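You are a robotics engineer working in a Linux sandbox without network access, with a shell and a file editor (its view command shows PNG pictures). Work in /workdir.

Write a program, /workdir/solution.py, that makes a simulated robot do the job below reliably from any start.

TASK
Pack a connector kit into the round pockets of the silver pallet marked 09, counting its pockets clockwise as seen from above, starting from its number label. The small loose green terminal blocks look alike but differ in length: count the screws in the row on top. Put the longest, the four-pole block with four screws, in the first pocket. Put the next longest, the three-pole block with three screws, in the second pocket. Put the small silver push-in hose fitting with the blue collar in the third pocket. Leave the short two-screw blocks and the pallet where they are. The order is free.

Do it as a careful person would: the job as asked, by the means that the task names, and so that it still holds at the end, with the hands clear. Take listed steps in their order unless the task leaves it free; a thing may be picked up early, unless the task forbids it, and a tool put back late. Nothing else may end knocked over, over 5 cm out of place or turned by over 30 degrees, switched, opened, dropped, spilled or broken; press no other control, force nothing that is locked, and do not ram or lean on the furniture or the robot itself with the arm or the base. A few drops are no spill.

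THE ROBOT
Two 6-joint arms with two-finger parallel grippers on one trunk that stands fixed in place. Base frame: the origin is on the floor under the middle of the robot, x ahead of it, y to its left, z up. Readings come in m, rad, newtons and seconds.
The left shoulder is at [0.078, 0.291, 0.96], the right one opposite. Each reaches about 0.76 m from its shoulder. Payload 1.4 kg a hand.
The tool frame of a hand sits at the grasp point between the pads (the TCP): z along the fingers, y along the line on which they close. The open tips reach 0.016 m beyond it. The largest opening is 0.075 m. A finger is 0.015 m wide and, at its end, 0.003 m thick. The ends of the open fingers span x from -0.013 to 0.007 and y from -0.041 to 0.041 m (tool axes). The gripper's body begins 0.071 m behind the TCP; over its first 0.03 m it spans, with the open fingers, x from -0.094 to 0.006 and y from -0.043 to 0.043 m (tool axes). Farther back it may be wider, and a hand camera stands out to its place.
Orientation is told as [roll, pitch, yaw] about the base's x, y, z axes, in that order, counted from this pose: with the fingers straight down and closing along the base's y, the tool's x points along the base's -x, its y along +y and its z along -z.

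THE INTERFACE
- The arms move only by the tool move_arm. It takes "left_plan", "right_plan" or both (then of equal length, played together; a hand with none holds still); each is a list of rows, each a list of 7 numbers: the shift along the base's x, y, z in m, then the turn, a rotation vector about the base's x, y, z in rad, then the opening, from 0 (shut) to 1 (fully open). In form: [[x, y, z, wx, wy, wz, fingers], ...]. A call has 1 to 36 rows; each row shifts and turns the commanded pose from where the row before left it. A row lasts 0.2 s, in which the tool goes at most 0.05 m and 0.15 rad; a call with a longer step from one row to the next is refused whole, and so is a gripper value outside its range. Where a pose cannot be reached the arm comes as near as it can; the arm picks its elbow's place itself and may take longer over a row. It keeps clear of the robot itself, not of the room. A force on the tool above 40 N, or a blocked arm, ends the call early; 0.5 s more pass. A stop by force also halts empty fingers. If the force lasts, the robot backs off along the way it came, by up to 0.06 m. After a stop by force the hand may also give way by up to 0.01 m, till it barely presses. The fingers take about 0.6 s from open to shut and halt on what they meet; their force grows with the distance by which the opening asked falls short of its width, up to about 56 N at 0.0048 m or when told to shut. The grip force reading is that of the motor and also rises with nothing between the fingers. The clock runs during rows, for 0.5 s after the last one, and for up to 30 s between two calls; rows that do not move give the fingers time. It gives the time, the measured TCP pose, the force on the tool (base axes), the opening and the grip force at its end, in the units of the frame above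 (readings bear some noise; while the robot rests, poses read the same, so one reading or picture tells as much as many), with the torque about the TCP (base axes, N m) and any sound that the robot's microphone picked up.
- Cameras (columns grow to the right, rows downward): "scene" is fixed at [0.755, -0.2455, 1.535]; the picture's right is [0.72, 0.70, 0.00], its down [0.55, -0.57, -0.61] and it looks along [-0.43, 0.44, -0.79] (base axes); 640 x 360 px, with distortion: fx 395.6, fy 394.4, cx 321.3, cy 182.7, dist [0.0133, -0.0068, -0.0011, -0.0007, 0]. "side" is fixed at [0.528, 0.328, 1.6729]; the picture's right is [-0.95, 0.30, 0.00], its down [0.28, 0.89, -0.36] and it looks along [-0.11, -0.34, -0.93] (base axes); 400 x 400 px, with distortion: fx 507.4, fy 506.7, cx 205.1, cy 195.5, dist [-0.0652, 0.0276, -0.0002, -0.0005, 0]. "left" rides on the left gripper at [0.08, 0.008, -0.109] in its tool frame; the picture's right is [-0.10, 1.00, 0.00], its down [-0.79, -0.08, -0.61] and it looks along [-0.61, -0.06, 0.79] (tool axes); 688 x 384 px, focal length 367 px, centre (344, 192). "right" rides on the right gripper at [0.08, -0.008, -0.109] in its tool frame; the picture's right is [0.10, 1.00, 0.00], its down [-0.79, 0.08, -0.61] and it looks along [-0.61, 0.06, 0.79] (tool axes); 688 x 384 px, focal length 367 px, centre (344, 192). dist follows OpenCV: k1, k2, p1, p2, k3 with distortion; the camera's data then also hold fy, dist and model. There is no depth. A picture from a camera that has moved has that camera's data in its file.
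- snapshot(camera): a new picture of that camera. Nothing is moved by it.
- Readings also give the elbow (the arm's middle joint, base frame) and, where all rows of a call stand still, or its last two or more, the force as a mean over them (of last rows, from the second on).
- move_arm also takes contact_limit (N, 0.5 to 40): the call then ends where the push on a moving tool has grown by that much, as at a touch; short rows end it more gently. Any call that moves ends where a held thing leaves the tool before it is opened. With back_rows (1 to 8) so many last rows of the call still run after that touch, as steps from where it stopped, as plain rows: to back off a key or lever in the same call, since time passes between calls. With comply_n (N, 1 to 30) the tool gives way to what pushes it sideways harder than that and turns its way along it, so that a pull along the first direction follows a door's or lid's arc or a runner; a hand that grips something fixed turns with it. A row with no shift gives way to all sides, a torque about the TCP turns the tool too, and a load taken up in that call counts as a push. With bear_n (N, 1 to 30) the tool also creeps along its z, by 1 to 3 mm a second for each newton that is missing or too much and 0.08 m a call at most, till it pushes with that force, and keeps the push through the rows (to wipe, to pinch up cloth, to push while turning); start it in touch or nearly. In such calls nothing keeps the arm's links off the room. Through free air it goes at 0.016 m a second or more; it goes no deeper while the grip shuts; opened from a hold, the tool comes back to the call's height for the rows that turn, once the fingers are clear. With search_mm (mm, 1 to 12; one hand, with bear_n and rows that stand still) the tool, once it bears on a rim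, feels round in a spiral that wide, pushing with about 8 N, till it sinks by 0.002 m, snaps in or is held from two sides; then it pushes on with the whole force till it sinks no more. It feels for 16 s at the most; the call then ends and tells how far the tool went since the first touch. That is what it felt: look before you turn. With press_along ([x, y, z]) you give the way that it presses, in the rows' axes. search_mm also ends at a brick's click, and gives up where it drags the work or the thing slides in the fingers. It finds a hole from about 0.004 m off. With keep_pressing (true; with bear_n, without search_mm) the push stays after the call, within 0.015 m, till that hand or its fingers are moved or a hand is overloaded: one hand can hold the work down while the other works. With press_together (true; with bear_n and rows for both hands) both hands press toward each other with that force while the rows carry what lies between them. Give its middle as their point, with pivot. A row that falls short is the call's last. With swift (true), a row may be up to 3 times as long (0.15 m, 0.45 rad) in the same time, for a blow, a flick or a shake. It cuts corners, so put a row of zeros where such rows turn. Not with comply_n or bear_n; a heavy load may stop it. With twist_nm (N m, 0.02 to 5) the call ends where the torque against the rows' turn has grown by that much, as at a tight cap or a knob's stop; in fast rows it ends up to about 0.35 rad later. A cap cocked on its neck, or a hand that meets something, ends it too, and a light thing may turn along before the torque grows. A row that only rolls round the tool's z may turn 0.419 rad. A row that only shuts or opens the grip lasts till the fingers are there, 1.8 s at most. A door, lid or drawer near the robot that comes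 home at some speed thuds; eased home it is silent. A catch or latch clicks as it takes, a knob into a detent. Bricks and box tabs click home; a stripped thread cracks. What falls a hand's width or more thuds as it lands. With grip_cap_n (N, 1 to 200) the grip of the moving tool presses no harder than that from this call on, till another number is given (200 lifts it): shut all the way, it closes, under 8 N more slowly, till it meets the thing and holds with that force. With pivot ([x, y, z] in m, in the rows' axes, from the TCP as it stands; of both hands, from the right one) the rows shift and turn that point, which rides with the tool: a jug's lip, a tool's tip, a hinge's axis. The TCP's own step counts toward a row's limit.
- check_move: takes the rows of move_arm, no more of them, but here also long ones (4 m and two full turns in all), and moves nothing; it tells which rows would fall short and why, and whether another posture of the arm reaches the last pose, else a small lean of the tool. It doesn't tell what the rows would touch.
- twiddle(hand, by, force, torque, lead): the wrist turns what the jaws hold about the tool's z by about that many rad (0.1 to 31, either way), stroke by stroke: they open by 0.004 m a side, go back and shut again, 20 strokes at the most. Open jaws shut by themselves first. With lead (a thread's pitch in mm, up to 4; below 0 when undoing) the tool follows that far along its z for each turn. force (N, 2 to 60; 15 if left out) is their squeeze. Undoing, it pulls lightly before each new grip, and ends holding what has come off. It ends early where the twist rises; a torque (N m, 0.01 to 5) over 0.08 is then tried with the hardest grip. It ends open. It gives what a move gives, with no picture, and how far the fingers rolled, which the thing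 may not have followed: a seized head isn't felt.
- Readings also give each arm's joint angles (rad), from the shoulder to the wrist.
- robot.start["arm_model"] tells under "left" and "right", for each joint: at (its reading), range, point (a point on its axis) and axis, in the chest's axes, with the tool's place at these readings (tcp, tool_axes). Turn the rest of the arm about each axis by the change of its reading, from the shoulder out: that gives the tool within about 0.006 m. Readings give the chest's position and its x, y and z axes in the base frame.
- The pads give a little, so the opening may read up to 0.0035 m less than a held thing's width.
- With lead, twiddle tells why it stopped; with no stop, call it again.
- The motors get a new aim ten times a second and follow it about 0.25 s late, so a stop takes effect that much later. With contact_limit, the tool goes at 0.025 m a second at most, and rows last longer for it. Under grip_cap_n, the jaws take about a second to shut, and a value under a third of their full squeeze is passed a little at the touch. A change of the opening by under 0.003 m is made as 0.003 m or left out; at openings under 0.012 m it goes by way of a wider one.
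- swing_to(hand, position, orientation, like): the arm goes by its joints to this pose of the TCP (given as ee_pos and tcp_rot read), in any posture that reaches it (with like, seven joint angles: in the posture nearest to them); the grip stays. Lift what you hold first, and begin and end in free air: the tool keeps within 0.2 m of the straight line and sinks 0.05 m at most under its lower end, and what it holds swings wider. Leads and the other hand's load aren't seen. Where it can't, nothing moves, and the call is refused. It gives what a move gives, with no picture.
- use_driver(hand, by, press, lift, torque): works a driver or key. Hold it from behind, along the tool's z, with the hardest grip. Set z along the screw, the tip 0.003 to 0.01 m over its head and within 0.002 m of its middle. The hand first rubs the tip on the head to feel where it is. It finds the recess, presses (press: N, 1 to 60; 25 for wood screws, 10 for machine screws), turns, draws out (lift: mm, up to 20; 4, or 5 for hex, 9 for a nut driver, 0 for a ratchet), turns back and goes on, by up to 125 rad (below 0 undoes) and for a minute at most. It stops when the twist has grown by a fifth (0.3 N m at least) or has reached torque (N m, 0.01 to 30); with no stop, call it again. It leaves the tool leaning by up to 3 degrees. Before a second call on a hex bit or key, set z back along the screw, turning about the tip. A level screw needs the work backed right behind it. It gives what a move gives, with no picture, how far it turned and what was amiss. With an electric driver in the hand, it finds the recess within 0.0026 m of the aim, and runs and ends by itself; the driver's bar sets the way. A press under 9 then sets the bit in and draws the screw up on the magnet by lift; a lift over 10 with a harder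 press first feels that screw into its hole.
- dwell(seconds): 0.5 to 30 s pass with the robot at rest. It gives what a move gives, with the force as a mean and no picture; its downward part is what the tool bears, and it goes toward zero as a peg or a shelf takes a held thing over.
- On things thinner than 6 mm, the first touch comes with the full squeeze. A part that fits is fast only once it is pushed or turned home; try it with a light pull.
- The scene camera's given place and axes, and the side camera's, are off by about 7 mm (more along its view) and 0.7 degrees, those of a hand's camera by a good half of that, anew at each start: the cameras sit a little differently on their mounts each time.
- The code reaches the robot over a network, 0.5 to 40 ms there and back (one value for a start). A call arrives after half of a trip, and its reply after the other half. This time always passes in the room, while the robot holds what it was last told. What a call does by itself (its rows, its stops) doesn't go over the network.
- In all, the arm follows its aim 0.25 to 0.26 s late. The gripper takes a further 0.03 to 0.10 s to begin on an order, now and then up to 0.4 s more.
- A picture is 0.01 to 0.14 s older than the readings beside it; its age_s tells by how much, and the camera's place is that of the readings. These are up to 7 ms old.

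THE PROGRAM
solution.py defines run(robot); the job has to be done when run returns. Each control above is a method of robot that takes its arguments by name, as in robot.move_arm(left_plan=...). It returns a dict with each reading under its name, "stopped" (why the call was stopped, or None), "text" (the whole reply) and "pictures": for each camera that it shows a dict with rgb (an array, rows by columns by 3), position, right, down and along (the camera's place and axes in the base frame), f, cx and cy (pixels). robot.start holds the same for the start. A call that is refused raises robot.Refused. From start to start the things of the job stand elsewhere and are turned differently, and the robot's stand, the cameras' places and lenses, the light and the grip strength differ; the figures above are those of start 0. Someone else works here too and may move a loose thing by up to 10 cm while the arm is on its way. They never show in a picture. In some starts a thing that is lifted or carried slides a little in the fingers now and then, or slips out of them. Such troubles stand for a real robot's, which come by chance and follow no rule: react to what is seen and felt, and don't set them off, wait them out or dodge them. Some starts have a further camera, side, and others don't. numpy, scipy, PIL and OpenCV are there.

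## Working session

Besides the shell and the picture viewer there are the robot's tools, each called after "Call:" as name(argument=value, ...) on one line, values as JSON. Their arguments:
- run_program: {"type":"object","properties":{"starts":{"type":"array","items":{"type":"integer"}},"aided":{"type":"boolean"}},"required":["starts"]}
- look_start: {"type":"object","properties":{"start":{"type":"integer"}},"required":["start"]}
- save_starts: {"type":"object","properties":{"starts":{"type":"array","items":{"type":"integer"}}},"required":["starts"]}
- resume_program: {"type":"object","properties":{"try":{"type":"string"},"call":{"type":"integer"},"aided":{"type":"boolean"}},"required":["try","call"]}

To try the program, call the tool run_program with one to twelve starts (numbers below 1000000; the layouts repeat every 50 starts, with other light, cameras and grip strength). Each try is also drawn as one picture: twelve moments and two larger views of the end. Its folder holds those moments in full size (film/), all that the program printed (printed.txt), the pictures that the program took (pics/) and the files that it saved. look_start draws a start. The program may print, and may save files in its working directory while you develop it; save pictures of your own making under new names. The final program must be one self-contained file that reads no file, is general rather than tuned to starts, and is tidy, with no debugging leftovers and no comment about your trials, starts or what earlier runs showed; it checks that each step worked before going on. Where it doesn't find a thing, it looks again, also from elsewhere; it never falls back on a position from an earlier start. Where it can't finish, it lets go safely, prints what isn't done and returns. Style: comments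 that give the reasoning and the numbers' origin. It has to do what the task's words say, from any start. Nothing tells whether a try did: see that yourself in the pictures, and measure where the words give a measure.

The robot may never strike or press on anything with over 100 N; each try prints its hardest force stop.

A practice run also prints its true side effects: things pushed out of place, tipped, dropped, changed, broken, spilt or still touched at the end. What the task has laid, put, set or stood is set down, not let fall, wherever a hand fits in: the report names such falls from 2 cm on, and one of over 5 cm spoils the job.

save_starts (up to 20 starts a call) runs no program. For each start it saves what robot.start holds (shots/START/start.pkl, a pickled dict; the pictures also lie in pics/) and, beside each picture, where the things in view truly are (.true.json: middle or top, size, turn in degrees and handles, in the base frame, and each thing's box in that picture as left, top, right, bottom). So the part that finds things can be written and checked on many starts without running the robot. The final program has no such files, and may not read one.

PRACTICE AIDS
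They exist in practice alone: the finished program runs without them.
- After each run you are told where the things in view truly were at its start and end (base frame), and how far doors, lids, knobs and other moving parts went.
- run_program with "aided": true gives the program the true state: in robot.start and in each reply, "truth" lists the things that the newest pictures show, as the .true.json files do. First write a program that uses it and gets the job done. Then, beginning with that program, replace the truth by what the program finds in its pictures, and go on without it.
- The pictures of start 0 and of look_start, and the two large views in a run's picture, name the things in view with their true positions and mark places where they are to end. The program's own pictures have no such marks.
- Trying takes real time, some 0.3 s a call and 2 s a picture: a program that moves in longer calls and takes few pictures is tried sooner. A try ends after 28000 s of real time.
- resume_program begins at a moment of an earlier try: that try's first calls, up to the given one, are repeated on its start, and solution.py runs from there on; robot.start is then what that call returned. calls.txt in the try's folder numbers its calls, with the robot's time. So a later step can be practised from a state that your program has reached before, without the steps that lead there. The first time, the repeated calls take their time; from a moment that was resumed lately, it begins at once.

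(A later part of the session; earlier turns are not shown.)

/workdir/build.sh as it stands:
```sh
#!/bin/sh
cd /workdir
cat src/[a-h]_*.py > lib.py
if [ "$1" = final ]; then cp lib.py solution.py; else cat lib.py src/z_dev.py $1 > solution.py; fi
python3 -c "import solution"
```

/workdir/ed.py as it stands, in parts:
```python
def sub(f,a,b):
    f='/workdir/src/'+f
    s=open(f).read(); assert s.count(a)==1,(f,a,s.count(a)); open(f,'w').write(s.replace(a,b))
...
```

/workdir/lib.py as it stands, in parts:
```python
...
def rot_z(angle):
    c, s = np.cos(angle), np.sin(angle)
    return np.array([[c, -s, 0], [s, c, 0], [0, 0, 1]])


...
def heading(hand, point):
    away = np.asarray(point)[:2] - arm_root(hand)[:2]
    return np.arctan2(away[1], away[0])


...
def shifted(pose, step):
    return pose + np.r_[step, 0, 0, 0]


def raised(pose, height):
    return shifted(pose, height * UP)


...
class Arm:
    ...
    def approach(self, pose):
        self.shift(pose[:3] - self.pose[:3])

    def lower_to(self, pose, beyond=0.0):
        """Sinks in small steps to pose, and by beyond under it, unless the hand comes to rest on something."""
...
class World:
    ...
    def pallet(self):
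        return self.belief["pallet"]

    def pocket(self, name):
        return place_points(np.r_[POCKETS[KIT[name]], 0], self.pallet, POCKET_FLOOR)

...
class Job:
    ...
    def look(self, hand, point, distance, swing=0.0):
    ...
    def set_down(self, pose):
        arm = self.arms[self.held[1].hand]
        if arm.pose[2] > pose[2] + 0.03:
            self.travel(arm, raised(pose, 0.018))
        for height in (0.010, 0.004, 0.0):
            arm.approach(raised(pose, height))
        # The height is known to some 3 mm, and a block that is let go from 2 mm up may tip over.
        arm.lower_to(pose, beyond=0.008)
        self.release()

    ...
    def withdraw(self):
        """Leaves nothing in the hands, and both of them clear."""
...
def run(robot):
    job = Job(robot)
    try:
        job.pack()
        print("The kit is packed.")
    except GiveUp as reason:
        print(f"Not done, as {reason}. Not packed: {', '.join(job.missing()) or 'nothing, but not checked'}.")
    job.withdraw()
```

```bash
cd /workdir && head -12 src/a_geom.py && python3 - <<'EOF'
from ed import *
sub('h_job.py','''        for height in (0.010, 0.004, 0.0):
            arm.approach(raised(pose, height))
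        # The height is known to some 3 mm, and a block that is let go from 2 mm up may tip over.
        arm.lower_to(pose, beyond=0.008)
''','''        # The height is known to some 3 mm, and a block that is let go from 2 mm up may tip over. So
        # the hand feels for the floor, and as that drives it 2 mm outward, it aims so much nearer.
        pose = shifted(pose, rot_z(heading(arm.hand, pose)) @ [-0.002, 0, 0])
        for height in (0.010, 0.004, 0.0):
            arm.approach(raised(pose, height))
        arm.lower_to(pose, beyond=0.008)
''')
sub('h_job.py','''or 'nothing, but not checked'}.")
    job.withdraw()''','''or 'nothing, but not checked'}.")
    finally:
        job.withdraw()''')
EOF
./build.sh; python3 -m pyflakes lib.py; awk 'length>120' lib.py | wc -l; wc -l lib.py; python3 - <<'EOF'
import ast,re
s=open('/workdir/lib.py').read();t=ast.parse(s)
names=set()
for n in ast.walk(t):
    if isinstance(n,(ast.FunctionDef,ast.ClassDef)): names.add(n.name)
for n in t.body:
    if isinstance(n,ast.Assign):
        for x in ast.walk(n.targets[0]):
            if isinstance(x,ast.Name): names.add(x.id)
    if isinstance(n,(ast.Import,ast.ImportFrom)):
        names|={a.asname or a.name for a in n.names}
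print([n for n in names if len(re.findall(r'\b'+n+r'\b',s))<2])
EOF
```

```text
import contextlib
import copy
import itertools
from dataclasses import dataclass, replace

import cv2
import numpy as np
from scipy.linalg import block_diag
from scipy.ndimage import map_coordinates
from scipy.spatial.transform import Rotation

# ------------------------------------------------------------------ the robot
0
1687 lib.py
['run', '__getitem__']
python3.13: No module named pyflakes
```

```bash
cd /workdir && python3 - <<'EOF'
f='src/a_geom.py';s=open(f).read()
s='''"""Packs a connector kit into the pockets of the pallet.

The four-pole block, the three-pole block and the hose fitting go into the first,
second and third pocket, counted clockwise from the pallet's number label.

The parts are 10 to 20 mm long and the arms' readings miss by as much, so all is
aimed by the hand cameras, which see a part and the fingers in one picture:

1. Find the pallet by its four rims and its label. Views of the rims from several
   sides also tell each arm's errors.
2. Search the bench for a part, and confirm it close up by its outline and screws.
3. Plan a grip that suits both the part's place and its pocket. Where one arm
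   can't do both, the part is passed on over a free spot, or first slid nearer.
4. Pick it up, check its width between the fingers, set it down in its pocket and
   look whether it lies there.

A step that fails raises Setback: the hand puts down what it holds, and the job
goes on from a fresh look.
"""
'''+s
open(f,'w').write(s)
EOF
./build.sh
```

```text
(no output)
```

Call:
run_program(starts=[120,121,122,123,124,126,127,128,129,131,132,133], aided=true)

```text
start 120: the program ran to its end; ended at 234 s after 125 calls; force stops 0; side effects: none; picture: runs/028_start120/film.png
truly, at the start (base frame, m): four-pole terminal block middle [0.636, -0.06, 0.787], turned -90.0 degrees; front right pocket of pallet nine top [0.536, 0.128, 0.811], turned -89.0 degrees; three-pole terminal block middle [0.546, -0.04, 0.787], turned -90.0 degrees; front left pocket of pallet nine top [0.535, 0.198, 0.811], turned -89.0 degrees; push-in fitting middle [0.479, -0.023, 0.79], turned 11.0 degrees; rear left pocket of pallet nine top [0.654, 0.2, 0.811], turned -89.0 degrees; conveyor pallet middle [0.588, 0.162, 0.797], turned -89.0 degrees
truly, at the end (base frame, m): four-pole terminal block middle [0.537, 0.128, 0.818], turned -48.0 degrees; front right pocket of pallet nine top [0.536, 0.128, 0.811], turned -89.0 degrees; three-pole terminal block middle [0.532, 0.199, 0.818], turned -102.0 degrees; front left pocket of pallet nine top [0.535, 0.198, 0.811], turned -89.0 degrees; push-in fitting middle [0.652, 0.2, 0.821], turned 23.0 degrees; rear left pocket of pallet nine top [0.654, 0.2, 0.811], turned -89.0 degrees; conveyor pallet middle [0.588, 0.162, 0.797], turned -89.0 degrees
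The kit is packed.
VERDICT four 0.4/818/90 thre 3.6/818/90 push 1.8/821/0
t=234.3 calls=124 pics=36 cpu=12

start 121: the program ran to its end; ended at 278 s after 157 calls; force stops 0; side effects: none; picture: runs/028_start121/film.png
truly, at the start (base frame, m): four-pole terminal block middle [0.586, -0.11, 0.787], turned -90.0 degrees; front right pocket of pallet nine top [0.515, 0.042, 0.811], turned -25.0 degrees; three-pole terminal block middle [0.496, -0.09, 0.787], turned -90.0 degrees; front left pocket of pallet nine top [0.451, 0.071, 0.811], turned -25.0 degrees; push-in fitting middle [0.494, -0.266, 0.79], turned -80.0 degrees; rear left pocket of pallet nine top [0.501, 0.18, 0.811], turned -25.0 degrees; conveyor pallet middle [0.507, 0.103, 0.797], turned -25.0 degrees; two-pole terminal block middle [0.576, -0.18, 0.787], turned -90.0 degrees; capacitor middle [0.692, 0.102, 0.796], turned -87.0 degrees; relay middle [0.692, 0.177, 0.791], turned -87.0 degrees
truly, at the end (base frame, m): four-pole terminal block middle [0.513, 0.041, 0.818], turned -52.0 degrees; front right pocket of pallet nine top [0.515, 0.042, 0.811], turned -25.0 degrees; three-pole terminal block middle [0.447, 0.069, 0.818], turned -45.0 degrees; front left pocket of pallet nine top [0.451, 0.071, 0.811], turned -25.0 degrees; push-in fitting middle [0.502, 0.183, 0.821], turned -40.0 degrees; rear left pocket of pallet nine top [0.501, 0.18, 0.811], turned -25.0 degrees; conveyor pallet middle [0.507, 0.103, 0.797], turned -25.0 degrees; coil spring middle [0.694, -0.431, 0.792], turned -90.0 degrees; coil spring middle [0.694, -0.48, 0.792], turned -70.0 degrees; two-pole terminal block middle [0.576, -0.18, 0.787], turned -90.0 degrees; piston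 middle [0.692, -0.371, 0.794], turned -90.0 degrees; piston middle [0.692, -0.335, 0.794], turned -90.0 degrees; parts tray middle [0.714, -0.465, 0.788], turned -90.0 degrees; piston middle [0.692, -0.299, 0.794], turned -90.0 degrees
Setback: the three-pole block is not in the fingers.
The kit is packed.
VERDICT four 2.1/818/90 thre 5.3/818/90 push 4.2/821/0
t=277.7 calls=156 pics=48 cpu=14

start 122: the program ran to its end; ended at 265 s after 145 calls; force stops 0; side effects: none; picture: runs/028_start122/film.png
truly, at the start (base frame, m): four-pole terminal block middle [0.636, -0.06, 0.787], turned -90.0 degrees; front right pocket of pallet nine top [0.462, 0.077, 0.811], turned -116.0 degrees; three-pole terminal block middle [0.546, -0.04, 0.787], turned -90.0 degrees; front left pocket of pallet nine top [0.493, 0.14, 0.811], turned -116.0 degrees; push-in fitting middle [0.623, -0.204, 0.79], turned 88.0 degrees; rear left pocket of pallet nine top [0.6, 0.088, 0.811], turned -116.0 degrees; conveyor pallet middle [0.524, 0.084, 0.797], turned -116.0 degrees; two-pole terminal block middle [0.626, -0.13, 0.787], turned -90.0 degrees
truly, at the end (base frame, m): four-pole terminal block middle [0.459, 0.076, 0.818], turned -46.0 degrees; front right pocket of pallet nine top [0.462, 0.077, 0.811], turned -116.0 degrees; three-pole terminal block middle [0.49, 0.142, 0.818], turned -110.0 degrees; front left pocket of pallet nine top [0.493, 0.14, 0.811], turned -116.0 degrees; push-in fitting middle [0.6, 0.089, 0.821], turned 103.0 degrees; rear left pocket of pallet nine top [0.6, 0.088, 0.811], turned -116.0 degrees; conveyor pallet middle [0.524, 0.084, 0.797], turned -116.0 degrees
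The kit is packed.
VERDICT four 4.2/818/90 thre 4.1/818/90 push 1.1/821/0
t=265.0 calls=144 pics=39 cpu=13

start 123: the program ran to its end; ended at 295 s after 155 calls; force stops 0; side effects: none; picture: runs/028_start123/film.png
truly, at the start (base frame, m): four-pole terminal block middle [0.586, -0.06, 0.787], turned -90.0 degrees; front right pocket of pallet nine top [0.536, 0.304, 0.811], turned 125.0 degrees; three-pole terminal block middle [0.496, -0.04, 0.787], turned -90.0 degrees; front left pocket of pallet nine top [0.577, 0.247, 0.811], turned 125.0 degrees; push-in fitting middle [0.386, -0.043, 0.79], turned -142.0 degrees; rear left pocket of pallet nine top [0.48, 0.178, 0.811], turned 125.0 degrees; conveyor pallet middle [0.513, 0.247, 0.797], turned 125.0 degrees; relay middle [0.692, 0.227, 0.791], turned -87.0 degrees; capacitor middle [0.692, 0.152, 0.796], turned -87.0 degrees
truly, at the end (base frame, m): four-pole terminal block middle [0.533, 0.304, 0.818], turned -90.0 degrees; front right pocket of pallet nine top [0.536, 0.304, 0.811], turned 125.0 degrees; three-pole terminal block middle [0.576, 0.247, 0.818], turned -96.0 degrees; front left pocket of pallet nine top [0.577, 0.247, 0.811], turned 125.0 degrees; push-in fitting middle [0.481, 0.179, 0.821], turned -108.0 degrees; rear left pocket of pallet nine top [0.48, 0.178, 0.811], turned 125.0 degrees; conveyor pallet middle [0.513, 0.247, 0.797], turned 125.0 degrees; coil spring middle [0.694, -0.43, 0.792], turned -70.0 degrees; coil spring middle [0.694, -0.381, 0.792], turned -90.0 degrees
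Setback: the three-pole block is not where it seemed to be.
The kit is packed.
VERDICT four 3.7/818/90 thre 0.7/818/90 push 1.4/821/0
t=295.1 calls=154 pics=42 cpu=13

start 124: the program ran to its end; ended at 283 s after 158 calls; force stops 0; side effects: none; picture: runs/028_start124/film.png
truly, at the start (base frame, m): four-pole terminal block middle [0.636, -0.11, 0.787], turned -90.0 degrees; front right pocket of pallet nine top [0.644, 0.18, 0.811], turned 92.0 degrees; three-pole terminal block middle [0.546, -0.09, 0.787], turned -90.0 degrees; front left pocket of pallet nine top [0.647, 0.11, 0.811], turned 92.0 degrees; push-in fitting middle [0.44, -0.11, 0.79], turned 169.0 degrees; rear left pocket of pallet nine top [0.528, 0.106, 0.811], turned 92.0 degrees; conveyor pallet middle [0.593, 0.145, 0.797], turned 92.0 degrees
truly, at the end (base frame, m): four-pole terminal block middle [0.639, 0.18, 0.818], turned -102.0 degrees; front right pocket of pallet nine top [0.644, 0.18, 0.811], turned 92.0 degrees; three-pole terminal block middle [0.641, 0.115, 0.818], turned -128.0 degrees; front left pocket of pallet nine top [0.647, 0.11, 0.811], turned 92.0 degrees; push-in fitting middle [0.526, 0.108, 0.821], turned -172.0 degrees; rear left pocket of pallet nine top [0.528, 0.106, 0.811], turned 92.0 degrees; conveyor pallet middle [0.593, 0.145, 0.797], turned 92.0 degrees
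Setback: the four-pole block is not where it was.
The kit is packed.
VERDICT four 4.7/818/90 thre 7.2/818/90 push 2.8/821/0
t=283.3 calls=157 pics=43 cpu=16

start 126: the program ran to its end; ended at 247 s after 132 calls; force stops 0; side effects: none; picture: runs/028_start126/film.png
truly, at the start (base frame, m): four-pole terminal block middle [0.636, -0.06, 0.787], turned -90.0 degrees; front right pocket of pallet nine top [0.466, 0.148, 0.811], turned -155.0 degrees; three-pole terminal block middle [0.546, -0.04, 0.787], turned -90.0 degrees; front left pocket of pallet nine top [0.53, 0.177, 0.811], turned -155.0 degrees; push-in fitting middle [0.601, -0.223, 0.79], turned 151.0 degrees; rear left pocket of pallet nine top [0.58, 0.068, 0.811], turned -155.0 degrees; conveyor pallet middle [0.518, 0.114, 0.797], turned -155.0 degrees
truly, at the end (base frame, m): four-pole terminal block middle [0.465, 0.147, 0.818], turned -40.0 degrees; front right pocket of pallet nine top [0.466, 0.148, 0.811], turned -155.0 degrees; three-pole terminal block middle [0.529, 0.178, 0.818], turned -104.0 degrees; front left pocket of pallet nine top [0.53, 0.177, 0.811], turned -155.0 degrees; push-in fitting middle [0.58, 0.071, 0.821], turned -176.0 degrees; rear left pocket of pallet nine top [0.58, 0.068, 0.811], turned -155.0 degrees; conveyor pallet middle [0.518, 0.114, 0.797], turned -155.0 degrees
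Setback: the four-pole block is not where it was.
The kit is packed.
VERDICT four 1.4/818/90 thre 1.5/818/90 push 1.8/821/0
t=247.1 calls=131 pics=38 cpu=12

start 127: the program ran to its end; ended at 273 s after 145 calls; force stops 0; side effects: none; picture: runs/028_start127/film.png
truly, at the start (base frame, m): four-pole terminal block middle [0.636, -0.06, 0.787], turned -90.0 degrees; front right pocket of pallet nine top [0.556, 0.174, 0.811], turned 103.0 degrees; three-pole terminal block middle [0.546, -0.04, 0.787], turned -90.0 degrees; front left pocket of pallet nine top [0.572, 0.106, 0.811], turned 103.0 degrees; push-in fitting middle [0.606, -0.233, 0.79], turned 111.0 degrees; rear left pocket of pallet nine top [0.456, 0.08, 0.811], turned 103.0 degrees; conveyor pallet middle [0.513, 0.131, 0.797], turned 103.0 degrees
truly, at the end (base frame, m): four-pole terminal block middle [0.554, 0.174, 0.818], turned -104.0 degrees; front right pocket of pallet nine top [0.556, 0.174, 0.811], turned 103.0 degrees; three-pole terminal block middle [0.571, 0.107, 0.818], turned -110.0 degrees; front left pocket of pallet nine top [0.572, 0.106, 0.811], turned 103.0 degrees; push-in fitting middle [0.456, 0.079, 0.821], turned 133.0 degrees; rear left pocket of pallet nine top [0.456, 0.08, 0.811], turned 103.0 degrees; conveyor pallet middle [0.513, 0.131, 0.797], turned 103.0 degrees
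The kit is packed.
VERDICT four 2.3/818/90 thre 0.9/818/90 push 1.3/821/0
t=273.0 calls=144 pics=39 cpu=12

start 128: the program ran to its end; ended at 281 s after 146 calls; force stops 0; side effects: none; picture: runs/028_start128/film.png
truly, at the start (base frame, m): four-pole terminal block middle [0.636, -0.11, 0.787], turned -90.0 degrees; front right pocket of pallet nine top [0.608, 0.213, 0.811], turned 91.0 degrees; three-pole terminal block middle [0.546, -0.09, 0.787], turned -90.0 degrees; front left pocket of pallet nine top [0.609, 0.143, 0.811], turned 91.0 degrees; push-in fitting middle [0.539, -0.189, 0.79], turned -106.0 degrees; rear left pocket of pallet nine top [0.49, 0.141, 0.811], turned 91.0 degrees; conveyor pallet middle [0.556, 0.179, 0.797], turned 91.0 degrees
truly, at the end (base frame, m): four-pole terminal block middle [0.603, 0.214, 0.818], turned -99.0 degrees; front right pocket of pallet nine top [0.608, 0.213, 0.811], turned 91.0 degrees; three-pole terminal block middle [0.606, 0.146, 0.818], turned -106.0 degrees; front left pocket of pallet nine top [0.609, 0.143, 0.811], turned 91.0 degrees; push-in fitting middle [0.492, 0.145, 0.821], turned -70.0 degrees; rear left pocket of pallet nine top [0.49, 0.141, 0.811], turned 91.0 degrees; conveyor pallet middle [0.556, 0.179, 0.797], turned 91.0 degrees
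The kit is packed.
VERDICT four 4.5/818/90 thre 3.8/818/90 push 4.4/821/0
t=281.0 calls=145 pics=39 cpu=12

start 129: the program ran to its end; ended at 294 s after 165 calls; force stops 0; side effects: none; picture: runs/028_start129/film.png
truly, at the start (base frame, m): four-pole terminal block middle [0.636, -0.01, 0.787], turned -90.0 degrees; front right pocket of pallet nine top [0.469, 0.114, 0.811], turned -107.0 degrees; three-pole terminal block middle [0.546, 0.01, 0.787], turned -90.0 degrees; front left pocket of pallet nine top [0.489, 0.181, 0.811], turned -107.0 degrees; push-in fitting middle [0.658, -0.094, 0.79], turned -167.0 degrees; rear left pocket of pallet nine top [0.603, 0.148, 0.811], turned -107.0 degrees; conveyor pallet middle [0.529, 0.131, 0.797], turned -107.0 degrees; two-pole terminal block middle [0.626, -0.08, 0.787], turned -90.0 degrees
truly, at the end (base frame, m): four-pole terminal block middle [0.469, 0.114, 0.818], turned -115.0 degrees; front right pocket of pallet nine top [0.469, 0.114, 0.811], turned -107.0 degrees; three-pole terminal block middle [0.489, 0.181, 0.818], turned -106.0 degrees; front left pocket of pallet nine top [0.489, 0.181, 0.811], turned -107.0 degrees; push-in fitting middle [0.599, 0.149, 0.821], turned -162.0 degrees; rear left pocket of pallet nine top [0.603, 0.148, 0.811], turned -107.0 degrees; conveyor pallet middle [0.529, 0.131, 0.797], turned -107.0 degrees
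Setback: the hand did not get to the four-pole block.
The kit is packed.
VERDICT four 1.1/818/90 thre 1.2/818/90 push 4.9/821/0
t=293.7 calls=164 pics=46 cpu=15

start 131: the program ran to its end; ended at 197 s after 115 calls; force stops 0; side effects: none; picture: runs/028_start131/film.png
truly, at the start (base frame, m): four-pole terminal block middle [0.586, -0.01, 0.787], turned -90.0 degrees; front right pocket of pallet nine top [0.549, 0.199, 0.811], turned -29.0 degrees; three-pole terminal block middle [0.496, 0.01, 0.787], turned -90.0 degrees; front left pocket of pallet nine top [0.488, 0.232, 0.811], turned -29.0 degrees; push-in fitting middle [0.415, 0.036, 0.79], turned -11.0 degrees; rear left pocket of pallet nine top [0.545, 0.337, 0.811], turned -29.0 degrees; conveyor pallet middle [0.545, 0.261, 0.797], turned -29.0 degrees; capacitor middle [0.692, 0.202, 0.796], turned -87.0 degrees; relay middle [0.692, 0.277, 0.791], turned -87.0 degrees
truly, at the end (base frame, m): four-pole terminal block middle [0.547, 0.2, 0.818], turned -100.0 degrees; front right pocket of pallet nine top [0.549, 0.199, 0.811], turned -29.0 degrees; three-pole terminal block middle [0.485, 0.231, 0.818], turned -98.0 degrees; front left pocket of pallet nine top [0.488, 0.232, 0.811], turned -29.0 degrees; push-in fitting middle [0.542, 0.336, 0.821], turned 31.0 degrees; rear left pocket of pallet nine top [0.545, 0.337, 0.811], turned -29.0 degrees; conveyor pallet middle [0.545, 0.261, 0.797], turned -29.0 degrees
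The kit is packed.
VERDICT four 1.6/818/90 thre 3.6/818/90 push 3.2/821/0
t=197.1 calls=114 pics=33 cpu=10

start 132: the program ran to its end; ended at 289 s after 152 calls; force stops 0; side effects: none; picture: runs/028_start132/film.png
truly, at the start (base frame, m): four-pole terminal block middle [0.636, -0.06, 0.787], turned -90.0 degrees; front right pocket of pallet nine top [0.598, 0.277, 0.811], turned 111.0 degrees; three-pole terminal block middle [0.546, -0.04, 0.787], turned -90.0 degrees; front left pocket of pallet nine top [0.623, 0.212, 0.811], turned 111.0 degrees; push-in fitting middle [0.542, -0.15, 0.79], turned -178.0 degrees; rear left pocket of pallet nine top [0.512, 0.169, 0.811], turned 111.0 degrees; conveyor pallet middle [0.561, 0.227, 0.797], turned 111.0 degrees
truly, at the end (base frame, m): four-pole terminal block middle [0.594, 0.277, 0.818], turned -92.0 degrees; front right pocket of pallet nine top [0.598, 0.277, 0.811], turned 111.0 degrees; three-pole terminal block middle [0.62, 0.214, 0.818], turned -99.0 degrees; front left pocket of pallet nine top [0.623, 0.212, 0.811], turned 111.0 degrees; push-in fitting middle [0.509, 0.167, 0.821], turned -146.0 degrees; rear left pocket of pallet nine top [0.512, 0.169, 0.811], turned 111.0 degrees; conveyor pallet middle [0.561, 0.227, 0.797], turned 111.0 degrees
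The kit is packed.
VERDICT four 3.8/818/90 thre 3.8/818/90 push 3.6/821/0
t=289.0 calls=151 pics=39 cpu=13

start 133: the program ran to its end; ended at 301 s after 162 calls; force stops 0; side effects: none; picture: runs/028_start133/film.png
truly, at the start (base frame, m): four-pole terminal block middle [0.636, -0.06, 0.787], turned -90.0 degrees; front right pocket of pallet nine top [0.537, 0.094, 0.811], turned -65.0 degrees; three-pole terminal block middle [0.546, -0.04, 0.787], turned -90.0 degrees; front left pocket of pallet nine top [0.507, 0.157, 0.811], turned -65.0 degrees; push-in fitting middle [0.517, -0.255, 0.79], turned 176.0 degrees; rear left pocket of pallet nine top [0.615, 0.208, 0.811], turned -65.0 degrees; conveyor pallet middle [0.57, 0.146, 0.797], turned -65.0 degrees
truly, at the end (base frame, m): four-pole terminal block middle [0.538, 0.094, 0.818], turned -50.0 degrees; front right pocket of pallet nine top [0.537, 0.094, 0.811], turned -65.0 degrees; three-pole terminal block middle [0.506, 0.157, 0.818], turned -107.0 degrees; front left pocket of pallet nine top [0.507, 0.157, 0.811], turned -65.0 degrees; push-in fitting middle [0.615, 0.208, 0.821], turned -160.0 degrees; rear left pocket of pallet nine top [0.615, 0.208, 0.811], turned -65.0 degrees; conveyor pallet middle [0.57, 0.146, 0.797], turned -65.0 degrees
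Setback: the fitting is not where it seemed to be.
The kit is packed.
VERDICT four 1.2/818/90 thre 1.5/818/90 push 0.6/821/0
t=301.1 calls=161 pics=45 cpu=15
```

```bash
cd /workdir && ls && cat build.sh && wc -l src/*.py && cat runs/028_start121/log.txt | head -150
```

```text
an.py
blobs.pkl
blobs2.pkl
build.sh
ed.py
finger.pkl
fit_004_start22.pkl
fit_004_start9.pkl
kin.py
lib.py
mc
mont.py
o1.txt
o2.txt
pics
replay.py
runs
shots
solution.py
src
src_ctx3
src_ctx5
start0
t1.py
t10.py
t11.py
t12.py
t13.py
t14.py
t15.py
t16.py
t17.py
t18.py
t19.py
t2.py
t20.py
t21.py
t22.py
t23.py
t24.py
t25.py
t26.py
t27.py
t28.py
t29.py
t3.py
t30.py
t31.py
t32.py
t33.py
t34.py
t35.py
t36.py
t37.py
t38.py
t39.py
t4.py
t40.py
t41.py
t42.py
t43.py
t44.py
t45.py
t5.py
t6.py
t7.py
t8.py
t9.py
v
vis0.py
x1.py
x2.py
x3.py
x4.py
x5.py
x6.py
x7.py
#!/bin/sh
cd /workdir
cat src/[a-h]_*.py > lib.py
if [ "$1" = final ]; then cp lib.py solution.py; else cat lib.py src/z_dev.py $1 > solution.py; fi
python3 -c "import solution"
  138 src/a_geom.py
  128 src/b_things.py
  152 src/c_belief.py
  362 src/d_vision.py
  170 src/e_arm.py
  143 src/f_world.py
  189 src/g_plan.py
  424 src/h_job.py
   75 src/z_dev.py
 1781 total
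   6.0 r to [ 300.  -470.  1000.   -34.4   11.5    0. ] err [ 2.5 -0.4 -0.7  0.2  0.2  0.3]
   8.4 l to [ 369.9  183.7 1057.8  -19.2   15.     0. ] err [ 2.5 -0.5  4.4 -0.   1.4 -0.1]
   8.4 SNAP 5 left four[ 586. -110.  787.] thre[496. -90. 787.] push[ 494. -266.  790.] conv[507. 103. 797.]
   8.4  fingers True 36/44 s=1.4 [ 1.2 -1.1 -1.5 -4.2 -2.3  5.6]
  10.7 l to [416.1 155.1 996.9 -20.9   9.    0. ] err [-2.3 -1.6 -0.4 -0.3 -0.5 -0.2]
  10.7 SNAP 7 left four[ 586. -110.  787.] thre[496. -90. 787.] push[ 494. -266.  790.] conv[507. 103. 797.]
  10.7  pallet True 140/140 s=2.0 [519.9 110.9 157. ]
  10.7  label -1.35
  12.2 l to [ 427.5  140.3 1000.6  -22.3   12.     0. ] err [-0.6  0.2 -0.6 -0.1 -0.4 -0.2]
  12.2 SNAP 9 left four[ 586. -110.  787.] thre[496. -90. 787.] push[ 494. -266.  790.] conv[507. 103. 797.]
  12.2  pallet True 143/143 s=0.9 [519.6 110.4 337.1]
  12.2  seen thr(516,-91,0°,0,d45) | kept
  15.1 l to [464.2  99.1 943.6   3.4  12.    0. ] err [ 2.4 -2.4  0.1 -0.2  0.4 -0.1]
  15.1 SNAP 11 left four[ 586. -110.  787.] thre[496. -90. 787.] push[ 494. -266.  790.] conv[507. 103. 797.]
  15.1  pallet True 128/128 s=1.6 [518.7 107.5 335.5]
  15.1  seen thr(510,-93,0°,0,d35) two(591,-183,0°,0,d44) fou(600,-113,0°,0,d40) two(745,46,35°,0,d46) | kept
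  18.7 l to [480.1 139.1 946.4 -48.6   9.    0. ] err [ 0.1  0.1 -0.4  0.2 -0.2 -0.3]
  18.7 SNAP 13 left four[ 586. -110.  787.] thre[496. -90. 787.] push[ 494. -266.  790.] conv[507. 103. 797.]
  18.7  pallet True 129/129 s=1.5 [519.7 106.5 335. ]
  18.7  seen | kept thr(510,-93,0°,0,d35) two(591,-183,0°,0,d44) fou(600,-113,0°,0,d40) two(745,46,35°,0,d46)
  21.2 l to [496.1 107.7 904.3 -22.8   9.    0. ] err [ 2.  -1.3  1.4 -0.1  0.5  0.1]
  21.2 SNAP 15 left four[ 586. -110.  787.] thre[496. -90. 787.] push[ 494. -266.  790.] conv[507. 103. 797.]
  21.2  pallet True 108/108 s=1.1 [519.8 106.1 334.9]
  21.2  seen thr(509,-95,-5°,0,d34) two(589,-185,-5°,0,d44) two(745,41,45°,0,d41) | kept fou(600,-113,0°,0,d40)
  27.6 l to [ 300.   470.  1000.    34.4   11.5    0. ] err [ 0.1  0.2 -1.  -0.1 -0.6 -0.2]
  34.6 r to [421.2  29.7 983.2  41.5  21.    0. ] err [ 0.7  0.1  0.  -0.2 -0.2  0.2]
  34.6 SNAP 18 right four[ 586. -110.  787.] thre[496. -90. 787.] push[ 494. -266.  790.] conv[507. 103. 797.]
  34.6  fingers True 38/43 s=1.1 [ 2.5 -2.2 -0.3  1.7 -0.3 -1.1]
  34.6  pallet True 142/144 s=5.1 [512.2  90.4 332.4]
  34.6  seen | kept fou(600,-113,0°,0,d40) thr(509,-95,-5°,0,d34) two(589,-185,-5°,0,d44) two(745,41,45°,0,d41)
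  37.5 r to [472.5  18.8 929.2  66.6  24.    0. ] err [ 3.2  1.9  2.4  0.1  0.7 -0.6]
  37.5 SNAP 20 right four[ 586. -110.  787.] thre[496. -90. 787.] push[ 494. -266.  790.] conv[507. 103. 797.]
  37.5  pallet True 118/121 s=1.2 [511.7  89.1 332.3]
  37.5  seen two(732,16,25°,0,d38) | kept fou(600,-113,0°,0,d40) thr(509,-95,-5°,0,d34) two(589,-185,-5°,0,d44)
  41.2 r to [425.2  74.3 924.8  15.   27.    0. ] err [ 0.1 -0.6  0.3  0.1 -0.1 -0.2]
  41.2 SNAP 22 right four[ 586. -110.  787.] thre[496. -90. 787.] push[ 494. -266.  790.] conv[507. 103. 797.]
  41.2  pallet True 117/125 s=2.6 [511.1  88.  332.5]
  41.2  seen | kept thr(509,-95,-5°,0,d34) two(589,-185,-5°,0,d44) two(732,16,25°,0,d38)
  43.8 r to [468.9  62.3 893.   40.7  27.    0. ] err [ 0.5  1.4  0.6 -0.2  0.3  0.3]
  43.8 SNAP 24 right four[ 586. -110.  787.] thre[496. -90. 787.] push[ 494. -266.  790.] conv[507. 103. 797.]
  43.8  pallet True 83/90 s=1.4 [510.9  87.7 332.5]
  43.8  seen | kept thr(509,-95,-5°,0,d34) two(589,-185,-5°,0,d44) two(732,16,25°,0,d38)
  47.0 r to [ 476.5 -101.4  903.4   24.5    6.     0. ] err [-0.1  1.3  1.   0.3 -0.   0.4]
  47.0 SNAP 26 right four[ 586. -110.  787.] thre[496. -90. 787.] push[ 494. -266.  790.] conv[507. 103. 797.]
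  47.0  pallet True 82/84 s=2.1 [510.5  86.8 332.6]
  47.0  seen thr(491,-113,-5°,0,d24) two(566,-207,0°,0,d28) fou?(578,-137,-180°,0,d29) | kept two(732,16,25°,0,d38)
  49.4 r to [ 449.5 -156.   966.    19.2    6.     0. ] err [-3.4 -2.8 -2.8 -0.3 -1.1 -0.3]
  49.4 SNAP 28 right four[ 586. -110.  787.] thre[496. -90. 787.] push[ 494. -266.  790.] conv[507. 103. 797.]
  49.4  pallet True 107/114 s=2.5 [510.3  86.4 332.5]
  49.4  seen fou(579,-139,-5°,0,d36) | kept two(732,16,25°,0,d38) thr(491,-113,-5°,0,d24) two(566,-207,0°,0,d28)
  51.7 r to [ 532.9 -161.3  947.    15.4   18.     0. ] err [2.1 1.1 0.5 0.3 0.9 0.2]
  51.7 SNAP 30 right four[ 586. -110.  787.] thre[496. -90. 787.] push[ 494. -266.  790.] conv[507. 103. 797.]
  51.7  pallet True 70/72 s=2.7 [510.   85.7 332.4]
  51.7  seen fou(579,-140,-5°,0,d29) | kept two(732,16,25°,0,d38) thr(491,-113,-5°,0,d24) two(566,-207,0°,0,d28)
  54.1 r to [ 584.5 -100.8  920.7   20.    30.     0. ] err [ 4.4 -0.1  2.2 -0.1  0.8 -0.2]
  54.1 SNAP 32 right four[ 586. -110.  787.] thre[496. -90. 787.] push[ 494. -266.  790.] conv[507. 103. 797.]
  54.1  pallet True 21/22 s=1.8 [510.1  85.7 332.4]
  54.1  seen two(732,13,20°,0,d36) | kept thr(491,-113,-5°,0,d24) two(566,-207,0°,0,d28) fou(579,-140,-5°,0,d29)
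  56.9 r to [463.9 -32.  947.   32.6  18.    0. ] err [-1.  -1.3 -0.4 -0.2 -0.4  0.3]
  56.9 SNAP 34 right four[ 586. -110.  787.] thre[496. -90. 787.] push[ 494. -266.  790.] conv[507. 103. 797.]
  56.9  pallet True 132/136 s=1.5 [510.   85.7 332.3]
  56.9  seen | kept thr(491,-113,-5°,0,d24) two(566,-207,0°,0,d28) fou(579,-140,-5°,0,d29) two(732,13,20°,0,d36)
  63.7 r to [ 300.  -470.  1000.   -34.4   11.5    0. ] err [ 0.2 -0.1 -1.9  0.  -0.3  0.1]
  68.4 l to [440.4 159.2 961.9 -19.2   9.    0. ] err [-0.8 -1.3 -0.2 -0.3 -0.5 -0.2]
  68.4 SNAP 37 left four[ 586. -110.  787.] thre[496. -90. 787.] push[ 494. -266.  790.] conv[507. 103. 797.]
  68.4  pallet True 126/126 s=1.5 [510.   85.7 332.4]
  68.4  seen | kept thr(491,-113,-5°,0,d24) two(566,-207,0°,0,d28) fou(579,-140,-5°,0,d29) two(732,13,20°,0,d36)
  70.8 l to [532.9 161.3 947.  -15.4  18.    0. ] err [2.4 1.1 1.2 0.4 0.5 0.2]
  70.8 SNAP 39 left four[ 586. -110.  787.] thre[496. -90. 787.] push[ 494. -266.  790.] conv[507. 103. 797.]
  70.8  pallet True 60/60 s=0.8 [510.1  85.6 332.3]
  70.8  seen | kept thr(491,-113,-5°,0,d24) two(566,-207,0°,0,d28) fou(579,-140,-5°,0,d29) two(732,13,20°,0,d36)
  73.2 l to [584.5 100.8 920.7 -20.   30.    0. ] err [ 2.8 -2.1  3.  -0.2  0.4 -0.1]
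  73.2 SNAP 41 left four[ 586. -110.  787.] thre[496. -90. 787.] push[ 494. -266.  790.] conv[507. 103. 797.]
  73.2  seen two(734,9,35°,0,d36) | kept thr(491,-113,-5°,0,d24) two(566,-207,0°,0,d28) fou(579,-140,-5°,0,d29)
  75.8 l to [463.9  32.  947.  -32.6  18.    0. ] err [-1.3  0.6 -0.6 -0.  -0.3  0.4]
  75.8 SNAP 43 left four[ 586. -110.  787.] thre[496. -90. 787.] push[ 494. -266.  790.] conv[507. 103. 797.]
  75.8  pallet True 68/68 s=0.9 [510.1  85.6 332.4]
  75.8  seen | kept thr(491,-113,-5°,0,d24) two(566,-207,0°,0,d28) fou(579,-140,-5°,0,d29) two(734,9,35°,0,d36)
  82.6 l to [ 300.   470.  1000.    34.4   11.5    0. ] err [ 0.3 -0.9 -0.8 -0.  -0.7 -0.1]
  87.9 r to [ 325.8 -113.2  966.    33.7    6.     0. ] err [-0.7  0.3 -1.2  0.1 -0.2 -0. ]
  87.9 SNAP 46 right four[ 586. -110.  787.] thre[496. -90. 787.] push[ 494. -266.  790.] conv[507. 103. 797.]
  87.9  pallet True 117/134 s=2.5 [510.3  86.  332.4]
  87.9  seen fit(475,-290,-120°,0,d37) | kept thr(491,-113,-5°,0,d24) two(566,-207,0°,0,d28) fou(579,-140,-5°,0,d29) two(734,9,35°,0,d36)
  87.9 PLAN 0.012 0.009 fou(579,-140,-5°,0,d29) ('left', 'right') ('right', 'cost 3.1 pitch 24 twist 0', array([513.6,  17.4, 811. ]))
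  92.4 r to [ 556.8 -130.9  856.7   -2.9   18.     0. ] err [-1.6 -0.9 -1.4  0.3 -0.4 -0.3]
  92.4 SNAP 48 right four[ 586. -110.  787.] thre[496. -90. 787.] push[ 494. -266.  790.] conv[507. 103. 797.]
  92.4  seen two(566,-209,0°,0,d21) fou(579,-140,-5°,0,d20) | kept thr(491,-113,-5°,0,d24) two(734,9,35°,0,d36) fit(475,-290,-120°,0,d37)
  92.4  part True s=0.9 e=0.30 n=24 bias=-0.6 fou(580,-140,-4°,0,d20) rel [24.9 -8.1 75.6]
  95.3 r to [ 556.9 -147.5  856.7   37.1   18.     0. ] err [ 2.   0.5  2.   0.1  0.2 -0.1]
  95.3 SNAP 50 right four[ 586. -110.  787.] thre[496. -90. 787.] push[ 494. -266.  790.] conv[507. 103. 797.]
  95.3  pallet True 50/73 s=2.5 [510.2  85.7 332.3]
  95.3  part True s=1.5 e=0.20 n=24 bias=-0.3 fou(579,-138,-3°,0,d20) rel [20.2 -7.5 79.4]
  95.3 PLAN 0.012 0.009 fou(579,-138,-3°,0,d20) ['right'] ('right', 'cost 3.1 pitch 24 twist 0', array([513.4,  17.2, 811. ]))
  98.4 r gap 38.3 -> 38.1 z 856.7
 101.1 r to [ 575.3 -138.2  830.1   -3.4   24.     0. ] err [ 3.5  0.2  0.3 -0.   0.5  0.1]
 101.1 SNAP 53 right four[ 586. -110.  787.] thre[496. -90. 787.] push[ 494. -266.  790.] conv[507. 103. 797.]
 101.1  part True s=1.3 e=0.25 n=24 bias=-0.4 fou(579,-138,-4°,0,d20) rel [-0.3 -1.4 50.7]
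 102.9 r   app [ 575.2 -138.1  818.1] err [ 0.6  1.1 -1.7]
 102.9 SNAP 55 right four[ 586. -110.  787.] thre[496. -90. 787.] push[ 494. -266.  790.] conv[507. 103. 797.]
 102.9  part True s=1.0 e=0.26 n=24 bias=-0.5 fou(579,-138,-4°,0,d20) rel [ 2.9 -2.  36.6]
 104.3 r   app [ 575.4 -138.1  809.1] err [0.1 0.9 1. ]
 104.3 SNAP 57 right four[ 586. -110.  787.] thre[496. -90. 787.] push[ 494. -266.  790.] conv[507. 103. 797.]
 104.3  part True s=1.1 e=0.26 n=24 bias=-0.6 fou(579,-138,-4°,0,d20) rel [ 3.6 -1.8 30.6]
 105.8 r   app [ 575.7 -138.1  803.1] err [0.1 0.9 2.4]
 106.9 r   app [ 575.7 -138.1  802.1] err [-1.1  0.3 -1.4]
 108.0 r   LOW [ 575.7 -138.1  802.1] err [-1.1  0.2 -0.9] [0.4 0.7 0.1]
 110.1 r gap 0.0 -> 19.8 z 801.2
 111.8 r to [ 573.3 -138.2  815.2   -3.4   24.4    0. ] err [ 0.2  0.  -1.2  0.1 -0.5 -0.2]
 116.6 r to [509.8  14.7 850.1  35.   24.    0. ] err [ 1.4  0.2  1.   0.  -0.1 -0.1]
 116.6 SNAP 64 right four[514.  39. 835.] thre[496. -90. 787.] push[ 494. -266.  790.] conv[507. 103. 797.]
 116.6  pallet True 100/120 s=3.0 [510.2  85.8 332.3]
 118.4 r   app [508.2  13.5 842.1] err [-3.  -0.1 -8.2]
 119.5 r   app [508.2  13.5 836.1] err [1.9 0.2 6.5]
 121.0 r   app [508.2  13.5 832.1] err [0.8 0.6 0.9]
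 122.3 r   app [508.2  13.5 829.1] err [1.8 0.6 3.7]
 123.7 r   LOW [508.2  13.5 832.1] err [1.6 0.6 1. ] [ 0.2 -0.2 -0.1]
 125.0 r gap 28.3 -> 28.8 z 830.8
 127.5 r to [508.   14.1 858.8  35.2  23.5  -0.1] err [0.7 1.5 2.4 0.1 0.2 0.3]
 129.1 r to [481.6   4.7 896.6  35.   21.    0. ] err [-0.6 -2.1 -4.5  0.1 -0.7 -0.3]
 130.6 SNAP 74 right four[513.  41. 818.] thre[496. -90. 787.] push[ 494. -266.  790.] conv[507. 103. 797.]
 130.6  pallet True 99/107 s=2.2 [510.2  85.7 332.3]
 130.6  pocket four-pole block 2.7
 130.6  seen | kept thr(491,-113,-5°,0,d24) two(734,9,35°,0,d36) fit(475,-290,-120°,0,d37) two(566,-209,0°,0,d21)
 130.6 PLAN 0.012 0.009 fit(475,-290,-120°,0,d37) ('left', 'right') ('right', 'cost 5.2 pitch 42 twist 121', array([506.9, 154.3, 811. ]))
 135.6 r to [ 447.4 -271.8  906.4  -18.6    6.     0. ] err [-3.2  0.3 -2.6  0.2 -0.9 -0.2]
 135.6 SNAP 76 right four[513.  41. 818.] thre[496. -90. 787.] push[ 494. -266.  790.] conv[507. 103. 797.]
 135.6  seen thr(484,-119,-5°,0,d29) fit(471,-293,-45°,0,d24) | kept two(734,9,35°,0,d36) two(566,-209,0°,0,d21)
 135.6  part True s=0.5 e=0.08 n=24 bias=0.4 fit(471,-293,-45°,0,d24) rel [ 32.9 -12.4 123.8]
 138.5 r to [ 461.4 -288.2  862.9   21.     6.     0. ] err [ 0.1 -0.4 -2.9 -0.1 -0.2  0. ]
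 138.5 SNAP 78 right four[513.  41. 818.] thre[496. -90. 787.] push[ 494. -266.  790.] conv[507. 103. 797.]
 138.5  part True s=1.0 e=0.12 n=24 bias=0.5 fit(471,-293,-45°,0,d24) rel [ 6.9 -8.8 80.3]
 138.5 PLAN 0.012 0.009 fit(471,-293,-45°,0,d24) ['right'] ('right', 'cost 5.2 pitch 42 twist 46', array([506.9, 154.3, 811. ]))
 141.8 r gap 30.4 -> 31.6 z 859.2
 144.7 r to [ 465.1 -293.3  829.1    0.9   42.     0. ] err [-0.7  2.  -1.4  0.2 -0.   0. ]
 144.7 SNAP 81 right four[513.  41. 818.] thre[496. -90. 787.] push[ 494. -266.  790.] conv[507. 103. 797.]
 144.7  part True s=3.3 e=0.19 n=24 bias=-0.5 fit(471,-292,-45°,0,d24) rel [ 6.4 -1.8 47.9]
 146.3 r   app [ 465.1 -292.1  817.1] err [2.3 0.7 7.7]
 146.3 SNAP 83 right four[513.  41. 818.] thre[496. -90. 787.] push[ 494. -266.  790.] conv[507. 103. 797.]
 146.3  part True s=1.9 e=0.18 n=24 bias=-0.4 fit(471,-291,-45°,0,d24) rel [ 3.1 -1.1 45.4]
 148.3 r   app [ 465.3 -291.6  808.1] err [ 0.  -0.   0.5]
 148.3 SNAP 85 right four[513.  41. 818.] thre[496. -90. 787.] push[ 494. -266.  790.] conv[507. 103. 797.]
 148.3  part True s=1.6 e=0.18 n=24 bias=-0.8 fit(471,-291,-45°,0,d24) rel [ 5.7 -0.7 28.7]
 149.7 r   app [ 465.5 -291.4  802.1] err [ 0.2 -0.3 -0.8]
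 150.8 r   LOW [ 465.5 -291.4  801.1] err [ 0.2 -0.4  0.4] [ 0.1  1.2 -0. ]
 153.0 r gap 0.0 -> 11.5 z 801.4
 154.7 r to [ 465.6 -291.6  815.4    1.2   43.2   -0. ] err [ 1.5 -0.1  0.5 -0.  -0.1 -0. ]
 164.3 r to [502.8 150.2 850.5  45.5  42.    0. ] err [ 0.7  0.9 -0.3  0.2  0.2 -0. ]
 164.3 SNAP 92 right four[513.  41. 818.] thre[496. -90. 787.] push[501. 179. 836.] conv[507. 103. 797.]
 164.3  pallet True 58/72 s=2.5 [510.3  86.1 332.4]
 165.9 r   app [501.5 149.1 842.5] err [-0.6 -0.3 -3.2]
```

```bash
cd /workdir && grep -n -B22 -A8 "not in the fingers" runs/028_start121/log.txt | cut -c1-170; cat runs/028_start121/printed.txt | head; echo ------; grep -n -B25 -A6 "did not get to" runs/028_start129/log.txt | cut -c1-170
```

```text
Setback: the three-pole block is not in the fingers.
The kit is packed.
VERDICT four 2.1/818/90 thre 5.3/818/90 push 4.2/821/0
t=277.7 calls=156 pics=48 cpu=14
------
```

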